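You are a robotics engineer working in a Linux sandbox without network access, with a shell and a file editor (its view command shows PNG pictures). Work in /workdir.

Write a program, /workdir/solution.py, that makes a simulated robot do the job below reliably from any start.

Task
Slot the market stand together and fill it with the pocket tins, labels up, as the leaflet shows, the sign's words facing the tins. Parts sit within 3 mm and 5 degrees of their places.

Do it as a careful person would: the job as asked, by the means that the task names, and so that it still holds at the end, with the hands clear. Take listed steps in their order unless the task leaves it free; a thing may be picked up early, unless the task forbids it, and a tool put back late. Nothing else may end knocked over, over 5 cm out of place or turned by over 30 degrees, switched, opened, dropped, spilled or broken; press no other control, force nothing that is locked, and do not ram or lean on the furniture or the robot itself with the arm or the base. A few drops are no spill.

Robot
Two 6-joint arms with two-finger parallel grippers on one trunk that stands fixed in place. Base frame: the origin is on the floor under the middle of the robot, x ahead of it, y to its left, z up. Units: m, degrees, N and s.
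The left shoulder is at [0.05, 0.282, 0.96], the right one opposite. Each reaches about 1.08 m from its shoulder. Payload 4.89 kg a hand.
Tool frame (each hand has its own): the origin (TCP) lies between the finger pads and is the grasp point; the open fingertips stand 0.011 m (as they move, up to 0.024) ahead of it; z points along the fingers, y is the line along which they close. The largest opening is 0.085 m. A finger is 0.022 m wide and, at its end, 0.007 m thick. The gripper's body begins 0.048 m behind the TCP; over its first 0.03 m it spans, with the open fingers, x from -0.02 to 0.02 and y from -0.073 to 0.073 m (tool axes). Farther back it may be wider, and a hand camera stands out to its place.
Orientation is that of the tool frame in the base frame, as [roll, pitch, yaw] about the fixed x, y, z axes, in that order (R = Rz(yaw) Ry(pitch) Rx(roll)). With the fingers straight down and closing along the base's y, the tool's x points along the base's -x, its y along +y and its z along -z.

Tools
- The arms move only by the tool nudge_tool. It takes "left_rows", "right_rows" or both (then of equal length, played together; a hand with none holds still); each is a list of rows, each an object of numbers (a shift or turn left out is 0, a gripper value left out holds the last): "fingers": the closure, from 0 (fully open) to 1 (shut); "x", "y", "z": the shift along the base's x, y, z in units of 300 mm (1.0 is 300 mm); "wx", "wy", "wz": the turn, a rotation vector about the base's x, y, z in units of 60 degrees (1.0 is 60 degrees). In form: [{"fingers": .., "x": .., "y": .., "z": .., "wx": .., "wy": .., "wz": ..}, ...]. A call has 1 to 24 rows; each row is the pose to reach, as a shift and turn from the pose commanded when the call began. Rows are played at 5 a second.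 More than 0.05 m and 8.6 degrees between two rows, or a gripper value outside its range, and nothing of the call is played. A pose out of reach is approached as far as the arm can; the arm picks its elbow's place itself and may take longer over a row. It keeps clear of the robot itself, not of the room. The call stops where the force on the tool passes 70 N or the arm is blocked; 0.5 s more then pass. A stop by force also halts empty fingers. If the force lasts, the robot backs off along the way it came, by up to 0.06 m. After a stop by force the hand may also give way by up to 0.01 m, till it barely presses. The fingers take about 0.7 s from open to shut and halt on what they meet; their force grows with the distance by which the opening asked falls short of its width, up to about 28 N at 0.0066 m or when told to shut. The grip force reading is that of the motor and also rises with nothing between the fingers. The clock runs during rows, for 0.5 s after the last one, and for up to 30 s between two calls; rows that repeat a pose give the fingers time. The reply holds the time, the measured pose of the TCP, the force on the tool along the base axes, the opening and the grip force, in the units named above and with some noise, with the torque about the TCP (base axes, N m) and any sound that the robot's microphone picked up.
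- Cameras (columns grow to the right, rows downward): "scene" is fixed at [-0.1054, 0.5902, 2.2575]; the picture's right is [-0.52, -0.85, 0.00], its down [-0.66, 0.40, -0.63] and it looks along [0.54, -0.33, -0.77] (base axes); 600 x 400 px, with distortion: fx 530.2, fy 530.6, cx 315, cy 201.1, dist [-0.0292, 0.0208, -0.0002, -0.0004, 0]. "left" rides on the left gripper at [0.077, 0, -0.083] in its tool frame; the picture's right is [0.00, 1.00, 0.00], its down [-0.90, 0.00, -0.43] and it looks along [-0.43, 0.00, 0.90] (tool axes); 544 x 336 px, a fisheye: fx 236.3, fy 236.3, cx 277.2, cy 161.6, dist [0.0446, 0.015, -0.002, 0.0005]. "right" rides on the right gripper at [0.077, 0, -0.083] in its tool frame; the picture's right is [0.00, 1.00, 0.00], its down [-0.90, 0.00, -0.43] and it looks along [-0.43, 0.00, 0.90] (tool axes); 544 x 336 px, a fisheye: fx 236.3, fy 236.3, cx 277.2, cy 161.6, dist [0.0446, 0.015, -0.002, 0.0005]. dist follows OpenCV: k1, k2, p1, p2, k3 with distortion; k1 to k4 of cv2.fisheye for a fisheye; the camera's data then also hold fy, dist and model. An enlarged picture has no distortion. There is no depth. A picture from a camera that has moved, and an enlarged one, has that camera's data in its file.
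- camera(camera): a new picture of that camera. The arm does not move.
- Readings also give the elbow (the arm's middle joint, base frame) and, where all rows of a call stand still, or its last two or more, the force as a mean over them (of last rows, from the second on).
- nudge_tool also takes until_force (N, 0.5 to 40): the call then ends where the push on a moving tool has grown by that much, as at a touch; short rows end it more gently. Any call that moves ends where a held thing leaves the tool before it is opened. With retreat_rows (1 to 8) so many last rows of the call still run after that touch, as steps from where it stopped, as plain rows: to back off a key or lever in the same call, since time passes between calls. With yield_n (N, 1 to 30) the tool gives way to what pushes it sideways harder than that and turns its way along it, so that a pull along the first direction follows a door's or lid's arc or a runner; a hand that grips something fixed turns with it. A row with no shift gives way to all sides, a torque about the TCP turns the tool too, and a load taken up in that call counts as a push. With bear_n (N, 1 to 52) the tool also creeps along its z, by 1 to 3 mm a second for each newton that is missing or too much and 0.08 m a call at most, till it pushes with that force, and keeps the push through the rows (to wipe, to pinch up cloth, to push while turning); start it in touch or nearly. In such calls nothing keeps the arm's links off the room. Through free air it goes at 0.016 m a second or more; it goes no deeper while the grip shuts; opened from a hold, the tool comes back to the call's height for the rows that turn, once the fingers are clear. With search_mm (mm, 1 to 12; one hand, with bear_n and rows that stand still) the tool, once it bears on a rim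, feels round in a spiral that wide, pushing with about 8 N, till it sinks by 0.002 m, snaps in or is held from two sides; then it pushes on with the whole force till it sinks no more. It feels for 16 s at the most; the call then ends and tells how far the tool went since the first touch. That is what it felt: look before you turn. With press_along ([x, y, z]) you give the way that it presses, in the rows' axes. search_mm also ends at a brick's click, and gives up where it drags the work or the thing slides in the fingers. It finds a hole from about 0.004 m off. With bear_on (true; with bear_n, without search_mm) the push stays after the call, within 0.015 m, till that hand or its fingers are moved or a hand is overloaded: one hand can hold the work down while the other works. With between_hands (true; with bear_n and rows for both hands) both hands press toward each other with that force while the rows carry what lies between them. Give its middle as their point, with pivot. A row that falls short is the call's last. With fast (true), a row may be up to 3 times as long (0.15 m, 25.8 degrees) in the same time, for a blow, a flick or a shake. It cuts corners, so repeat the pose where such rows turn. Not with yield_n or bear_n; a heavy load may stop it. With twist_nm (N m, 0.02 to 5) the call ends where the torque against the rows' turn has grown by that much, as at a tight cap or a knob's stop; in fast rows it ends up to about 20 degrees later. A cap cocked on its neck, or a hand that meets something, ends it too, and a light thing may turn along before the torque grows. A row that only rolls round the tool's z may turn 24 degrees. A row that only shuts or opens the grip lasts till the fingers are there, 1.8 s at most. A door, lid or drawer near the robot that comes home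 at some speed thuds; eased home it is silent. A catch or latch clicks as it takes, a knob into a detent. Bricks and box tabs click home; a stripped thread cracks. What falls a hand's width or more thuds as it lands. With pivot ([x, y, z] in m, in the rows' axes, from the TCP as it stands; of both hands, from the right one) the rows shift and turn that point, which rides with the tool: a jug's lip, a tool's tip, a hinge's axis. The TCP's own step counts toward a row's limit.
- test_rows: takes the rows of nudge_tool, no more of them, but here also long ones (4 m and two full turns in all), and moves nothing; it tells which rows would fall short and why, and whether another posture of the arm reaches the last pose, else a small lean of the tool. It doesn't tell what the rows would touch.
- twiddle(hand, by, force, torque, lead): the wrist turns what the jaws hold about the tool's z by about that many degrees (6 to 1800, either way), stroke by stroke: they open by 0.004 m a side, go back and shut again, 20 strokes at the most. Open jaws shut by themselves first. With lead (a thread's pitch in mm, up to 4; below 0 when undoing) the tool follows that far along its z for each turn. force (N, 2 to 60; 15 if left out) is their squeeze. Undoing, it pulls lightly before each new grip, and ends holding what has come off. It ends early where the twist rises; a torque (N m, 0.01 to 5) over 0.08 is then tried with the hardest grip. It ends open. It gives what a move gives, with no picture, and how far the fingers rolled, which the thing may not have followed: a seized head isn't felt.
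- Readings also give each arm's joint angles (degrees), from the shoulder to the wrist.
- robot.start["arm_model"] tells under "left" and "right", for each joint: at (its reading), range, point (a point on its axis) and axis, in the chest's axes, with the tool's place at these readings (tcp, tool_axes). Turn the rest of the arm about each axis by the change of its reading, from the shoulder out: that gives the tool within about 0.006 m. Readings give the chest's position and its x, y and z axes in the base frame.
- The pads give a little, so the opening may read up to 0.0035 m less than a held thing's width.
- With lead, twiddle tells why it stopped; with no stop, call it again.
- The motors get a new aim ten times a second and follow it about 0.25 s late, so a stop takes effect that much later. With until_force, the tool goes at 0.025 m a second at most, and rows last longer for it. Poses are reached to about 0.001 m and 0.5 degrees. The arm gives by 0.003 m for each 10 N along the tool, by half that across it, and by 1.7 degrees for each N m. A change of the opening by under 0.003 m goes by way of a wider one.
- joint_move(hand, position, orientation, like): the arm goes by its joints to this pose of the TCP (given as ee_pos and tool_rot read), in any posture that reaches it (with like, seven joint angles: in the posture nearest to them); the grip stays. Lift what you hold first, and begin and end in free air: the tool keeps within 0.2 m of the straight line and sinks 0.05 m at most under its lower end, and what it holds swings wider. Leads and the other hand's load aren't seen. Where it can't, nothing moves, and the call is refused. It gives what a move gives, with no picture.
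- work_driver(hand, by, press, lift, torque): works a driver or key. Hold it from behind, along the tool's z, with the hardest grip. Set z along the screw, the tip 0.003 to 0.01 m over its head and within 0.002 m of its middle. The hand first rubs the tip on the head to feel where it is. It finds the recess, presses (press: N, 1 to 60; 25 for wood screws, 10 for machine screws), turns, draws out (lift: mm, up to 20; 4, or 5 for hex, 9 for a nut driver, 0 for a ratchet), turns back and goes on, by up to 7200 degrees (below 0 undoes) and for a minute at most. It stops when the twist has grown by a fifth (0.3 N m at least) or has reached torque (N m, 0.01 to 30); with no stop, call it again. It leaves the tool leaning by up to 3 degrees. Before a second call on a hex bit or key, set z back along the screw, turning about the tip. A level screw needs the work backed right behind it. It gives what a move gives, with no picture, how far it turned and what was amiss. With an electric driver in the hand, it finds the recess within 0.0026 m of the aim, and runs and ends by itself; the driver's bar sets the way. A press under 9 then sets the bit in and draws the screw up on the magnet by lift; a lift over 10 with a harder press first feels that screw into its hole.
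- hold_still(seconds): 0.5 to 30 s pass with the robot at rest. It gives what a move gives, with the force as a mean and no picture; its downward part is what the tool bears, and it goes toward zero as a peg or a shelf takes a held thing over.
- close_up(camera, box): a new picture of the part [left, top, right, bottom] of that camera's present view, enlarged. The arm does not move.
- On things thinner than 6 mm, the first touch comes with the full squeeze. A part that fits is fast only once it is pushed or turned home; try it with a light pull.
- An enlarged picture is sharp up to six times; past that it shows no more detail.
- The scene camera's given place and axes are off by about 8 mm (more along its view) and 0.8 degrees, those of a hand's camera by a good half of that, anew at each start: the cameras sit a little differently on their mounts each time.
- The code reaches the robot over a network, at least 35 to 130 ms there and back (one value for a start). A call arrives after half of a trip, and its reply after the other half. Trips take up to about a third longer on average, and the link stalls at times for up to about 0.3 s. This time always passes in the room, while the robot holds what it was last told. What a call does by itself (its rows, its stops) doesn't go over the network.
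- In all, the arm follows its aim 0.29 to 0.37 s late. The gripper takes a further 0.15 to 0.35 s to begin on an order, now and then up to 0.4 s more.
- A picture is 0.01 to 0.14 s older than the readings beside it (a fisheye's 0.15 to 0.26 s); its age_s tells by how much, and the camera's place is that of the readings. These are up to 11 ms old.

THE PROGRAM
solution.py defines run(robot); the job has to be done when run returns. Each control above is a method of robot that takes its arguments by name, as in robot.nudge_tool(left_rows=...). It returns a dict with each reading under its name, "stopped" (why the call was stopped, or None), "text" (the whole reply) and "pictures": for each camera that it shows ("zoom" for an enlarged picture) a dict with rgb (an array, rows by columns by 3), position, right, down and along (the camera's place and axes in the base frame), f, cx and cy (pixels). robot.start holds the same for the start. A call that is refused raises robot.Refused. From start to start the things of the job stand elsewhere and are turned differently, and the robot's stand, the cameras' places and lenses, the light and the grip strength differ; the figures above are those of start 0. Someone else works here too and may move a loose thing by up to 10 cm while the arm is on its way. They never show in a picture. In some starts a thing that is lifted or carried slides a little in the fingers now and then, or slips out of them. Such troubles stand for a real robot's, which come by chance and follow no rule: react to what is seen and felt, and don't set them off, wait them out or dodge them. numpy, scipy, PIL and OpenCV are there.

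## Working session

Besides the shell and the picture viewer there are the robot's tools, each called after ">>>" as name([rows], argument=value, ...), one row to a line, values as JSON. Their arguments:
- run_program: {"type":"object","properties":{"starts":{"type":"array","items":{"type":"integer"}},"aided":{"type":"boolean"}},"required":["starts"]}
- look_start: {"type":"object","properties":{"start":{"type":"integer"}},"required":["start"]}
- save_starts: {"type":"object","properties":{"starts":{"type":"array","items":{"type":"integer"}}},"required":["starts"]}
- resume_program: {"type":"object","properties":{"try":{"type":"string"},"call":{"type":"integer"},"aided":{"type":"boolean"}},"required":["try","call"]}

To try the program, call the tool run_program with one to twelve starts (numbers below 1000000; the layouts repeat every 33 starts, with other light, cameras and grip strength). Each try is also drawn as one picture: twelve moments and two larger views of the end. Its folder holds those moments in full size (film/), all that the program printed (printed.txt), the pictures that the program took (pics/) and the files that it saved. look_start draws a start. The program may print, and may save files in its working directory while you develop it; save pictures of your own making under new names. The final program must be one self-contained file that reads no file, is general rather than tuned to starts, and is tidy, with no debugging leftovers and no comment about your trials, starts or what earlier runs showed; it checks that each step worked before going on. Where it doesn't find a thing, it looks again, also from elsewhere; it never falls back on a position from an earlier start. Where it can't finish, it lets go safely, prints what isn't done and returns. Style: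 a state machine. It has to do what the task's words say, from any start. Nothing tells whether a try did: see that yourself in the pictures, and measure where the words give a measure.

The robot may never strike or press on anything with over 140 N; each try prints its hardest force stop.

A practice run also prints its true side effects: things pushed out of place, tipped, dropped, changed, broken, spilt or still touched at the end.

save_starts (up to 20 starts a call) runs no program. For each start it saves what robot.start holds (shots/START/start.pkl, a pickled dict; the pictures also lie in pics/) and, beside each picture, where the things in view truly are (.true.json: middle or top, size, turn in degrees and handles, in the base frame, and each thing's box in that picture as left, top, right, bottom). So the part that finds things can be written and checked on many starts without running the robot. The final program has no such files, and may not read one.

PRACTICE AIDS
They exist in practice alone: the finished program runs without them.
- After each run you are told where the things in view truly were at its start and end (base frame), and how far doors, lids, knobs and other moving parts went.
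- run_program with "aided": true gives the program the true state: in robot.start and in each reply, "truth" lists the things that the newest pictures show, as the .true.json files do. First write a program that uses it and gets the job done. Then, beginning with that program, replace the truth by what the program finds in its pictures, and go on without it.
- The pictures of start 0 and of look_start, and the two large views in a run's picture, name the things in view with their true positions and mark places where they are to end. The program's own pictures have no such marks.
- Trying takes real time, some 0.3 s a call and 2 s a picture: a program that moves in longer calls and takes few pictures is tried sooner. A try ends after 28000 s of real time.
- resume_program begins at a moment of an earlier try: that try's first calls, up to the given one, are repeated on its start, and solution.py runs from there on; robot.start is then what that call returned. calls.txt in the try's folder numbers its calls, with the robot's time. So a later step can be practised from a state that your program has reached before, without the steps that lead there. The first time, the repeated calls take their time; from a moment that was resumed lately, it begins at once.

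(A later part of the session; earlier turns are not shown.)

```bash
cd /workdir && ls && wc -l src/*.py && cat mk.sh && cat src/a_geometry.py
```

```text
__pycache__
_e.py
_v.py
bev.py
cal0.pkl
core.py
dev.py
dv.py
ed.py
exp1.py
exp2.py
exp3.py
exp4.py
exp5.py
exp6.py
exp7.py
fitp.py
hook.py
keep_021.py
kin.py
lg.sh
lib0.py
mk.sh
mont.py
off.py
pics
py.sh
resume.py
rs.py
runs
sg.py
shots
sl.sh
sm.py
solution.py
src
st.py
start0
t1.py
t2.py
t_dry.py
t_fit.py
t_hand.py
t_lean.py
t_plan.py
t_spot.py
t_tins.py
t_why.py
tab.py
tab2.py
verbose.py
vis0.py
  284 src/a_geometry.py
  254 src/b_vision.py
  286 src/c_arm.py
  234 src/d_world.py
  160 src/e_plan.py
  558 src/f_job.py
 1776 total
#!/bin/bash
# mk.sh [dev file ...] : build solution.py from src, with development hooks appended; mk.sh final : without them
cd /workdir; cat src/[a-z]_*.py > core.py; cat core.py hook.py > dev.py
if [ "$1" == final ]; then grep -v '#dev$' core.py > solution.py; else cat dev.py "$@" > solution.py; fi
python3 -m py_compile solution.py
"""Slot the market stand together and fill it with the pocket tins.

The job follows the leaflet: two sides, three shelves, the calendula, comfrey
and lavender tins from the lowest shelf up, and last the sign.

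Things are found by fitting their edges to enlarged pictures of the hand
cameras. Poses are 4 x 4 matrices in the desk frame: its origin is the middle
of the plinth's top, x points to the back of the stand, y to the left, z up.
"""
import contextlib
import enum
import functools
import itertools

import cv2
import numpy as np
from scipy.optimize import least_squares
from scipy.spatial.transform import Rotation

MM = 0.001
UP = np.array([0.0, 0.0, 1.0])
FULL_OPENING = 0.085
SPARE_REACH = 4 * MM

# The kit's dimensions.
DESK_Z = -22 * MM
MAT_Z = -13 * MM
GROOVE_X, GROOVE_Y, GROOVE_DEPTH = 7 * MM, 98 * MM, 14 * MM
TABS = [(-71 * MM, 34 * MM), (-13 * MM, 64 * MM), (45 * MM, 94 * MM)]  # along a side, tread height
TAB_HEIGHT = 13 * MM
FORK_X, FORK_TOP, SIGN_SEAT, NOTCH = 87 * MM, 152 * MM, 120 * MM, 12 * MM
POCKETS = (-60 * MM, 0.0, 60 * MM)
POCKET_FLOOR = 5.5 * MM
ROW_COLOURS = ("calendula", "comfrey", "lavender")


# ---------------------------------------------------------------- poses

def shift(x=0.0, y=0.0, z=0.0):
    pose = np.eye(4)
    pose[:3, 3] = x, y, z
    return pose


def turn(axes, degrees):
    pose = np.eye(4)
    pose[:3, :3] = Rotation.from_euler(axes, degrees, degrees=True).as_matrix()
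    return pose


def twist(vector):
    """The pose of a shift (first three numbers) and a rotation vector (last three)."""
    pose = shift(*vector[:3])
    pose[:3, :3] = cv2.Rodrigues(np.array(vector[3:], float))[0]
    return pose


def inverse(pose):
    result = np.eye(4)
    result[:3, :3] = pose[:3, :3].T
    result[:3, 3] = -pose[:3, :3].T @ pose[:3, 3]
    return result


def carry(pose, points):
    return np.asarray(points) @ pose[:3, :3].T + pose[:3, 3]


def placed(pose, position):
    """The same orientation at another position."""
    result = pose.copy()
    result[:3, 3] = position
    return result


def rotation_between(start, end):
    return Rotation.from_matrix(end[:3, :3] @ start[:3, :3].T).as_rotvec()


def gap_between(a, b):
    """Distance and angle (degrees) between two poses."""
    return np.linalg.norm(a[:3, 3] - b[:3, 3]), np.degrees(np.linalg.norm(rotation_between(a, b)))


def heading_of(pose):
    """The turn about the vertical, read from the y axis."""
    return np.degrees(np.arctan2(-pose[0, 1], pose[1, 1]))


def tilt_of(pose):
    return np.degrees(np.arccos(np.clip(pose[2, 2], -1, 1)))


def wrap(degrees):
    return (degrees + 180) % 360 - 180


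def hand_pose(heading, tilt):
    """Fingers down, leaning by tilt toward the heading; the camera trails behind."""
    return turn("yz", [180 - tilt, heading])


# ---------------------------------------------------------------- models of the things

def boxes_mm(*boxes):
    """Boxes given as (x0, x1, y0, y1, z0, z1) in mm, as an array of low and high corners."""
    return np.sort(np.array(boxes, float).reshape(-1, 3, 2), axis=2).transpose(0, 2, 1) * MM


def cubes(middles, half):
    return np.stack([middles - half, middles + half], 1)


def corners_of(boxes, margin=0.0):
    """The corners of one box round them all."""
    return np.array(list(itertools.product(*zip(boxes[:, 0].min(0) - margin, boxes[:, 1].max(0) + margin))))


def skin(boxes, spacing):
    """Points that cover the faces of the boxes."""
    points = []
    for low, high in boxes:
        axes = [np.linspace(a, b, int(np.ceil((b - a) / spacing)) + 1) for a, b in zip(low, high)]
        grid = np.stack(np.meshgrid(*axes), -1).reshape(-1, 3)
        points.append(grid[((grid == low) | (grid == high)).any(1)])
    return np.vstack(points)


def polyline(corners, facing=(0, 0, 0), closed=True):
    """Samples (point, tangent, facing) along straight edges between corners given in mm."""
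    corners = np.array(corners, float) * MM
    samples = []
    for a, b in list(zip(corners, np.roll(corners, -1, 0)))[:None if closed else -1]:
        length = np.linalg.norm(b - a)
        if length > 5 * MM:
            count = int(np.clip(length / (3 * MM), 3, 30))
            for part in np.linspace(2 * MM / length, 1 - 2 * MM / length, count):
                samples.append([a + part * (b - a), (b - a) / length, facing])
    return samples


def rectangle(x0, x1, y0, y1, z, facing=(0, 0, 1)):
    return polyline([(x0, y0, z), (x1, y0, z), (x1, y1, z), (x0, y1, z)], facing)


def circle(x, z, radius, count, rise=1.0, outward=0.0):
    samples = []
    for angle in np.arange(count) * 2 * np.pi / count:
        out = np.array([np.cos(angle), np.sin(angle), 0])
        samples.append([(radius * out + (x, 0, z)) * MM, np.cross(UP, out), rise * UP + outward * out])
    return samples


def board(outline, thickness):
    """The edges of an upright board with this outline (x, z)."""
    half = thickness / 2
    samples = [s for y in (-half, half) for s in polyline([(x, y, z) for x, z in outline])]
    return samples + [s for x, z in outline for s in polyline([(x, -half, z), (x, half, z)], closed=False)]


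class Shape:
    """A thing's visible edges, and boxes that stand for its bulk.

    Spans tell, for each axis along which fingers can close on it, where they then touch it (mm).
    """

    def __init__(self, name, samples, boxes, round_=False, **spans):
        self.name, self.boxes, self.round = name, boxes, round_
        self.spans = {"xyz".index(axis): np.array(span) * MM for axis, span in spans.items()}
        self.points, self.tangents, self.facings = np.array(samples, float).transpose(1, 0, 2)
        self.rising = round_ & (self.facings[:, 2] == 1)  # a label's edge, which is whiter outside
        self.skin = skin(boxes, 8 * MM)
        self.middle = (self.skin.min(0) + self.skin.max(0)) / 2

    def closing_axis(self, grip):
        return max(self.spans, key=lambda axis: abs(grip[axis, 1]))

    def width(self, grip):
        """How wide the thing is between the pads; a grip is the tool's pose in the thing's frame."""
        return np.ptp(self.spans[self.closing_axis(grip)])


def plinth_shape():
    samples = rectangle(-118, 118, -118, 118, 0) + rectangle(-114, -100, -110, 110, 0)
    samples += rectangle(-92.7, 106.7, 93.05, 102.95, 0) + rectangle(-92.7, 106.7, -102.95, -93.05, 0)
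    return Shape("plinth", samples, boxes_mm((-118, 118, -118, 118, -22, 0)))


def side_shape():
    outline, boxes = [(-99, 1)], []
    for (x, z), front in zip(np.array(TABS) / MM, (-99, -41, 17)):
        outline += [(front, z), (x - 10, z), (x - 10, z + 10), (x - 8, z + 13), (x + 8, z + 13),
                    (x + 10, z + 10), (x + 10, z), (front + 58, z)]
        boxes += [(front, 99, -4.5, 4.5, 0, z), (x - 9, x + 9, -4.5, 4.5, 0, z + 13)]
    outline += [(75, 152), (82, 152), (83.3, 148), (83.3, 132), (90.7, 132), (90.7, 148), (92, 152),
                (99, 152), (99, 1)]
    boxes += [(75, 99, -4.5, 4.5, 0, 132), (75, 82.5, -4.5, 4.5, 130, 152), (91.5, 99, -4.5, 4.5, 130, 152)]
    return Shape("side", board(outline, 9), boxes_mm(*boxes), x=(75, 99), y=(-4.5, 4.5))


def shelf_shape():
    samples = rectangle(-114, 114, -26, 26, 11, (0, 0, 0)) + rectangle(-114, 114, -26, 26, 0, (0, 0, 0))
    samples += rectangle(-103.2, -92.8, -10.6, 10.6, 11) + rectangle(92.8, 103.2, -10.6, 10.6, 11)
    for x in POCKETS:
        samples += circle(x / MM, 11, 21.2, 28)
    return Shape("shelf", samples, boxes_mm((-114, 114, -26, 26, 0, 11)), y=(-26, 26), z=(0, 11))


def sign_shape():
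    outline = [(-114, 1), (-114, 62), (114, 62), (114, 1), (103.3, 1), (103.3, 13), (92.7, 13), (92.7, 1),
               (-92.7, 1), (-92.7, 13), (-103.3, 13), (-103.3, 1)]
    face = (0, -1, 0)
    samples = board(outline, 6) + polyline([(-80.5, -3, 19), (80.5, -3, 19), (80.5, -3, 55), (-80.5, -3, 55)], face)
    boxes = boxes_mm((-114, 114, -3, 3, 13, 62), (-92.7, 92.7, -3, 3, 0, 14),
                     (-114, -103.3, -3, 3, 0, 14), (103.3, 114, -3, 3, 0, 14))
    return Shape("sign", samples, boxes, y=(-3, 3), z=(0, 62))


def tin_shape():
    samples = circle(0, 19, 18.3, 48) + circle(0, 1.0, 19.3, 24, -0.15, 1.0)
    boxes = boxes_mm((-20, 20, -9, 9, 0, 19), (-9, 9, -20, 20, 0, 19), (-16, 16, -16, 16, 0, 19))
    return Shape("tin", samples, boxes, round_=True, x=(-20, 20), y=(-20, 20), z=(0, 19))


PLINTH, SIDE, SHELF, SIGN, TIN = plinth_shape(), side_shape(), shelf_shape(), sign_shape(), tin_shape()


def fingertip(opening):
    """How far the fingertips stand ahead of the TCP."""
    return np.sqrt(0.0572 ** 2 - (opening / 2 - 0.006) ** 2) - 0.0331


def gripper_boxes(opening):
    tip, gap = fingertip(opening) / MM, opening / 2 / MM
    boxes = [(-20, 20, -40, 40, -90, -48), (-39, 39, -39, 39, -200, -88)]
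    for s in (-1, 1):
        boxes += [(-11, 11, s * gap, s * (gap + 7), tip - 36, tip),
                  (-8, 8, s * (gap + 7), s * (gap + 12), tip - 36, tip - 8),
                  (-18, 18, s * gap, s * (gap + 16), -60, tip - 33),
                  (-14, 14, s * gap, s * (gap + 31), -60, tip - 41),
                  (-20, 20, s * 30, s * max(62, gap + 31), -90, -46)]
    return boxes_mm(*boxes)


CAMERA_BOXES = boxes_mm((64, 102, -15, 15, -113, -76), (38, 70, -7, 7, -127, -98), (-58, -28, -22, 22, -120, -76))


class Solid:
    """Boxes at a pose."""

    def __init__(self, boxes, pose=np.eye(4)):
        self.boxes, self.back = boxes, inverse(pose)
        corners = carry(pose, corners_of(boxes))
        self.low, self.high = corners.min(0), corners.max(0)


def hidden(eye, points, solids):
    """Which points the solids hide from the eye."""
    result = np.zeros(len(points), bool)
    for solid in solids:
        origin = carry(solid.back, eye)
        rays = (carry(solid.back, points) - origin)[:, None] + 1e-12
        a, b = (solid.boxes[:, 0] + 0.3 * MM - origin) / rays, (solid.boxes[:, 1] - 0.3 * MM - origin) / rays
        enter, leave = np.minimum(a, b).max(2), np.maximum(a, b).min(2)
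        result |= ((enter < leave) & (enter < 1) & (leave > 0)).any(1)
    return result


def clearance(points, solids, enough=0.03):
    """The least distance from the points to the solids; negative inside them."""
    x, y, z = np.ascontiguousarray(points.T)
    least, low, high = enough, np.array([x.min(), y.min(), z.min()]), np.array([x.max(), y.max(), z.max()])
    for solid in solids:
        (x0, y0, z0), (x1, y1, z1) = solid.low - max(least, 0), solid.high + max(least, 0)
        if low[2] < z1 and low[1] < y1 and high[1] > y0 and low[0] < x1 and high[0] > x0:
            near = points[(z < z1) & (z > z0) & (y < y1) & (y > y0) & (x < x1) & (x > x0)]
            if len(near):
                near = carry(solid.back, near)[:, None]
                beyond = np.maximum(solid.boxes[:, 0] - near, near - solid.boxes[:, 1])
                distance = np.linalg.norm(np.maximum(beyond, 0), axis=2) + np.minimum(beyond.max(2), 0)
                least = min(least, distance.min())
    return least
```

```bash
cd /workdir && cat src/b_vision.py
```

```text
# ---------------------------------------------------------------- seeing

CONTRAST = np.array([[1 / 3, 1 / 3, 1 / 3], [1.0, -1.0, 0.0], [0.0, 0.8, -0.8]], np.float32)
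EDGE_MIN = 0.035
RIM_SCALE = 2000  # pixels per metre from which the bare rim round a label shows
BINS = 8


def camera_pose(picture):
    u, _, v = np.linalg.svd(np.column_stack([picture["right"], picture["down"], picture["along"]]))
    pose = shift(*picture["position"])
    pose[:3, :3] = u @ v
    return pose


def distort(picture, rays):
    """The pixels at which a camera with a real lens shows rays given in its own axes."""
    k = picture["dist"]
    off_axis = np.hypot(rays[..., 0], rays[..., 1]) + 1e-9
    if picture["model"] == "fisheye":
        t = np.arctan2(off_axis, rays[..., 2])
        radius = t * (1 + k[0] * t ** 2 + k[1] * t ** 4 + k[2] * t ** 6 + k[3] * t ** 8)
    else:
        t = np.minimum(off_axis / np.maximum(rays[..., 2], 1e-6), 2)
        radius = t * (1 + k[0] * t ** 2 + k[1] * t ** 4)
    scale = (radius / off_axis)[..., None] * (picture["f"], picture["fy"])
    return rays[..., :2] * scale + (picture["cx"], picture["cy"])


def sample(image, pixels):
    pixels = pixels.astype(np.float32)
    return cv2.remap(image, pixels[..., 0], pixels[..., 1], cv2.INTER_LINEAR, borderMode=cv2.BORDER_REPLICATE)


class View:
    """An enlarged picture, with the camera's and the hand's poses when it was taken."""

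    def __init__(self, picture, tool, eye, opening):
        self.rgb = np.asarray(picture["rgb"])
        self.f, self.centre = picture["f"], np.array([picture["cx"], picture["cy"]])
        self.tool, self.camera, self.opening, self.blockers = tool, tool @ eye, opening, []
        self.image = cv2.GaussianBlur(self.rgb.astype(np.float32) @ CONTRAST.T, (0, 0), 0.8)
        self.size = np.array(self.rgb.shape[1::-1])

    def project(self, points):
        local = carry(inverse(self.camera), points)
        depth = np.maximum(local[..., 2], 1e-3)
        return self.centre + self.f * local[..., :2] / depth[..., None], depth

    def shows(self, points, solids=(), border=4):
        pixels, depth = self.project(points)
        inside = ((pixels > border) & (pixels < self.size - 1 - border)).all(1) & (depth > 0.015)
        fingers = gripper_boxes(self.opening) + np.array([-1, 1])[:, None] * 1.5 * MM
        return inside & ~hidden(self.camera[:3, 3], points, [Solid(fingers, self.tool), *self.blockers, *solids])

    def colours(self, points):
        return sample(self.rgb, self.project(points)[0][None])[0].astype(float)

    def edges(self, shape, pose, solids=()):
        """The samples of a shape that should show: indices, pixels, unit normals and pixels per metre."""
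        points = carry(pose, shape.points)
        sight = self.camera[:3, 3] - points
        sight /= np.linalg.norm(sight, axis=1, keepdims=True)
        facing = np.sum(shape.facings @ pose[:3, :3].T * sight, 1)
        tangents = shape.tangents @ pose[:3, :3].T
        own = [] if shape.round else [Solid(shape.boxes, pose)]
        index = np.flatnonzero(self.shows(points, [*own, *solids])
                               & ((facing > 0.12) | ~shape.facings.any(1))
                               & (np.abs(np.sum(tangents * sight, 1)) < 0.97))
        pixels, depth = self.project(points[index])
        along = self.project(points[index] + 1e-4 * tangents[index])[0] - pixels
        along /= np.linalg.norm(along, axis=1, keepdims=True) + 1e-12
        return index, pixels, along[:, ::-1] * (-1, 1), self.f / depth

    def match(self, shape, pose, reach, solids=()):
        """For each sample that should show, the picture's edge within reach (m) across it."""
        index, pixels, normals, scale = self.edges(shape, pose, solids)
        if not len(index):
            return index, pixels, normals, np.zeros(0), scale
        span = np.clip(reach * scale, 1.5, 30)[:, None]
        steps = np.arange(-np.ceil(span.max()) - 1, np.ceil(span.max()) + 1.1, 0.5)
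        line = pixels[:, None] + steps[:, None] * normals[:, None]
        aside = 1.5 * normals[:, None, ::-1] * (1, -1)
        before, on, after = (sample(self.image, line + k * aside) for k in (-1, 0, 1))
        profile = (before + on + after) / 3
        across = np.linalg.norm(profile[:, 2:] - profile[:, :-2], axis=2)
        lengthwise = np.linalg.norm(after - before, axis=2)[:, 1:-1] / 3
        light = profile[..., 0].mean(1, keepdims=True) + 25
        a, b, c, steps = across[:, :-2], across[:, 1:-1], across[:, 2:], steps[2:-2]
        peak = (b >= a) & (b > c) & (b > 2 * lengthwise[:, 1:-1]) & (b > EDGE_MIN * light) & (np.abs(steps) <= span)
        whiteness = (profile @ np.linalg.inv(CONTRAST).T).min(2)
        rising = shape.rising[index] & (scale > RIM_SCALE)
        peak &= ~rising[:, None] | (whiteness[:, 3:-1] > whiteness[:, 1:-3])
        merit = np.where(peak, np.sqrt(b / light) * np.exp(-(steps / span) ** 2), 0)
        best = np.arange(len(index)), merit.argmax(1)
        offset = steps[best[1]] + 0.25 * (a - c)[best] / np.minimum((a - 2 * b + c)[best], -1e-6)
        strength = np.where(peak[best], (b / light)[best], 0)
        offset = np.where(peak[best], offset, 0)
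        return index, pixels + offset[:, None] * normals, normals, strength, scale

    def edge_maps(self, radius):
        """How much more than its surroundings each pixel lies near an edge, for each edge direction."""
        gx, gy = (cv2.Sobel(self.image, cv2.CV_32F, *d, scale=0.125) for d in ((1, 0), (0, 1)))
        xx, yy, xy = (gx * gx).sum(2), (gy * gy).sum(2), (gx * gy).sum(2)
        power = np.hypot(xx - yy, 2 * xy) / (cv2.blur(self.image[..., 0], (9, 9)) + 25) ** 2
        strength, direction = power / (power + (2 * EDGE_MIN) ** 2), np.arctan2(2 * xy, xx - yy) / 2
        disc = cv2.getStructuringElement(cv2.MORPH_ELLIPSE, (2 * radius + 1,) * 2)
        maps = []
        for k in range(BINS):
            near = cv2.dilate((strength * np.cos(direction - k * np.pi / BINS) ** 10).astype(np.float32), disc)
            near = cv2.GaussianBlur(near, (0, 0), 0.6 * radius)
            maps.append(near - 0.7 * cv2.blur(near, (10 * radius + 1,) * 2))
        return np.array(maps)


class Fit:
    """A pose, the share of the expected edges that the pictures bear out, and how many they are."""

    def __init__(self, pose, shares, count):
        self.pose, self.shares, self.count = pose, shares, count
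        self.support = min(shares, default=0.0)

    def good(self, support=0.55, count=25):
        return self.support >= support and self.count >= count


def fit_pose(shape, pose, views, sigma, reach=3 * MM, solids=()):
    """Refine a pose. Sigma is how far it may be off: three shifts (mm) and three turns (degrees), in its own axes."""
    stiffness = np.diag(1 / (np.r_[np.array(sigma[:3]) * MM, np.radians(sigma[3:])] + 1e-7) ** 2)
    prior, change = pose, np.zeros(6)
    for reach in np.geomspace(reach, 0.7 * MM, max(3, int(2.5 * np.log2(reach / (0.35 * MM))))):
        matches = [view.match(shape, pose, reach, solids) for view in views]
        for _ in range(3):
            lhs, rhs = stiffness.copy(), -stiffness @ change
            for view, (index, found, normals, strength, scale) in zip(views, matches):
                to_camera = inverse(view.camera) @ pose
                local = carry(to_camera, shape.points[index])
                flat = local[:, :2] / local[:, 2:]
                error = np.sum((view.centre + view.f * flat - found) * normals, 1)
                pull = np.c_[normals, -np.sum(normals * flat, 1)] * (view.f / local[:, 2:]) @ to_camera[:3, :3]
                jacobian = np.c_[pull, np.cross(shape.points[index], pull)]
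                noise = np.maximum(0.5, 0.15 * MM * scale)
                weight = np.minimum(strength / (3 * EDGE_MIN), 1) / (3 * noise) ** 2
                weight /= 1 + (error / np.maximum(noise, 0.35 * reach * scale)) ** 2
                lhs += jacobian.T @ (weight[:, None] * jacobian)
                rhs -= jacobian.T @ (weight * error)
            change += np.linalg.solve(lhs, rhs)
            pose = prior @ twist(change)
    return judge_pose(shape, pose, views, solids)


def judge_pose(shape, pose, views, solids=()):
    shares, count = [], 0
    for view in views:
        index, found, _, strength, scale = view.match(shape, pose, 0.8 * MM, solids)
        error = np.linalg.norm(view.project(carry(pose, shape.points[index]))[0] - found, axis=1)
        borne_out = (strength > 0) & (error < np.maximum(1.2, 0.6 * MM * scale))
        count += borne_out.sum()
        if len(index) >= 12:
            shares.append(borne_out.mean())
    return Fit(pose, shares, count)


def scan(shape, turns, views, low, high, step, count, plane=np.eye(3)[:2]):
    """The likeliest poses of a shape: each of the given poses is tried at all shifts in a plane from low to high."""
    xs, ys = np.arange(low[0], high[0] + step, step), np.arange(low[1], high[1] + step, step)
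    grid = np.stack(np.meshgrid(xs, ys, indexing="ij"), -1).reshape(-1, 2) @ plane
    scores = np.zeros((len(turns), len(grid)), np.float32)
    for view in views:
        axes, centre = view.camera[:3, :3], grid.mean(0) + turns[0][:3, 3]
        maps = view.edge_maps(max(1, round(0.6 * step * view.f / np.linalg.norm(centre - view.camera[:3, 3]))))
        moves = (grid @ axes).astype(np.float32)
        for score, pose in zip(scores, turns):
            points = carry(pose, shape.points)
            eye = view.camera[:3, 3] - grid.mean(0)
            facing = np.sum(shape.facings @ pose[:3, :3].T * (eye - points), 1)
            own = [] if shape.round else [Solid(shape.boxes, pose)]
            index = np.flatnonzero(~hidden(eye, points, own) & (facing >= 0))
            index = index[np.linspace(0, len(index) - 1, min(len(index), 90)).astype(int)]
            local = carry(inverse(view.camera), points[index]).astype(np.float32)
            for point, along in zip(local, shape.tangents[index] @ pose[:3, :3].T @ axes):
                x, y, z = (moves + point).T
                z = np.maximum(z, 1e-3)
                u, v = x / z, y / z
                direction = np.arctan2(along[0] - u * along[2], v * along[2] - along[1])
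                k = np.rint(direction * (BINS / np.pi)).astype(int) % BINS
                u, v = np.rint(u * view.f + view.centre[0]).astype(int), np.rint(v * view.f + view.centre[1]).astype(int)
                inside = (u >= 0) & (u < view.size[0]) & (v >= 0) & (v < view.size[1])
                score += maps[k, v * inside, u * inside] * inside / len(index)
    best = scores.max(0).reshape(len(xs), len(ys))
    peaks = np.flatnonzero((best == cv2.dilate(best, np.ones((5, 5), np.uint8))) & (best > 0))
    peaks = peaks[np.argsort(-best.ravel()[peaks])][:count]
    return [shift(*grid[i]) @ turns[scores[:, i].argmax()] for i in peaks]


def register(view, things, solids, slack):
    """Correct a view's own pose, which may be off by slack, by known things in it; tells whether they show."""
    samples = []
    for thing in things:
        index, axes = view.edges(thing.shape, thing.pose, solids)[0], thing.pose[:3, :3].T
        samples += zip(carry(thing.pose, thing.shape.points[index]), thing.shape.tangents[index] @ axes,
                       np.zeros((len(index), 3)))
    if len(samples) < 40:
        return False
    scene = Shape("scene", samples, boxes_mm((0, 1, 0, 1, -99, -98)))
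    guesses = scan(scene, [np.eye(4)], [view], (-slack, -slack), (slack, slack), 1.5 * MM, 3, view.camera[:3, :2].T)
    sigma = (slack / MM,) * 3 + (50 * slack,) * 3
    fit = max((fit_pose(scene, guess, [view], sigma, 2 * MM) for guess in [np.eye(4), *guesses]), key=lambda fit: fit.count)
    log("register", ps(fit.pose), "%.2f" % fit.support, fit.count)  #dev
    if fit.good():
        view.camera, view.tool = inverse(fit.pose) @ view.camera, inverse(fit.pose) @ view.tool
    return fit.good()


def spot_plinth(pictures):
    """Rough poses of the plinth in the base frame, best first, from whole pictures of any cameras."""
    cell, half = 5 * MM, 29
    xs, ys = np.arange(0.15, 1.3, cell), np.arange(-1.0, 1.0, cell)
    px, py = np.meshgrid(*[np.arange(-half, half + 1) * cell] * 2, indexing="ij")
    templates = []
    for heading in range(-70, 71, 5):
        x, y = np.moveaxis(np.stack([px, py], -1) @ turn("z", heading)[:2, :2], -1, 0)
        stripe = (abs(x + 0.107) < 0.007) & (abs(y) < 0.11)
        flanks = (abs(x + 0.107) < 0.03) & (abs(y) < 0.13) & ~((abs(x + 0.107) < 0.012) & (abs(y) < 0.115))
        top = (abs(x - 0.01) < 0.1) & (abs(y) < 0.11)
        around = (abs(x) < 0.14) & (abs(y) < 0.14) & ((abs(x) > 0.125) | (abs(y) > 0.125))
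        grooves = (abs(x - GROOVE_X) < 0.1) & (abs(abs(y) - GROOVE_Y) < 0.005)
        green = stripe / stripe.sum() - flanks / flanks.sum()
        light = around / around.sum() - 0.5 * top / top.sum() - 0.5 * grooves / grooves.sum()
        templates.append((heading, np.float32(np.dstack([green, 0.25 * light]))))
    features = []
    for picture in pictures:
        r, g, b = np.moveaxis(cv2.GaussianBlur(np.float32(picture["rgb"]), (0, 0), 0.7) + 8, 2, 0)
        light = np.log((r + g + b) / np.median(r + g + b))
        features.append(np.dstack([np.clip(8 * (g - np.maximum(r, b)) / g, 0, 1), np.clip(light, -1.2, 0.3)]))
    found = []
    for z in np.arange(0.66, 0.87, 0.025):
        plane = np.stack([*np.meshgrid(xs, ys, indexing="ij"), np.full((len(xs), len(ys)), z)], -1)
        above = 0
        for picture, feature in zip(pictures, features):
            pixels = distort(picture, carry(inverse(camera_pose(picture)), plane))
            inside = ((pixels >= 0) & (pixels < feature.shape[1::-1])).all(2)
            above = above + sample(feature, pixels) * inside[..., None]
        for heading, template in templates:
            _, score, _, (j, i) = cv2.minMaxLoc(cv2.matchTemplate(np.float32(above), template, cv2.TM_CCORR))
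            found.append((score, shift(xs[i + half], ys[j + half], z) @ turn("z", heading)))
    found.sort(key=lambda item: -item[0])
    distinct = []
    for _, pose in found:
        if all(gap_between(pose, other)[0] > 0.08 for other in distinct):
            distinct.append(pose)
    return distinct[:3]
```

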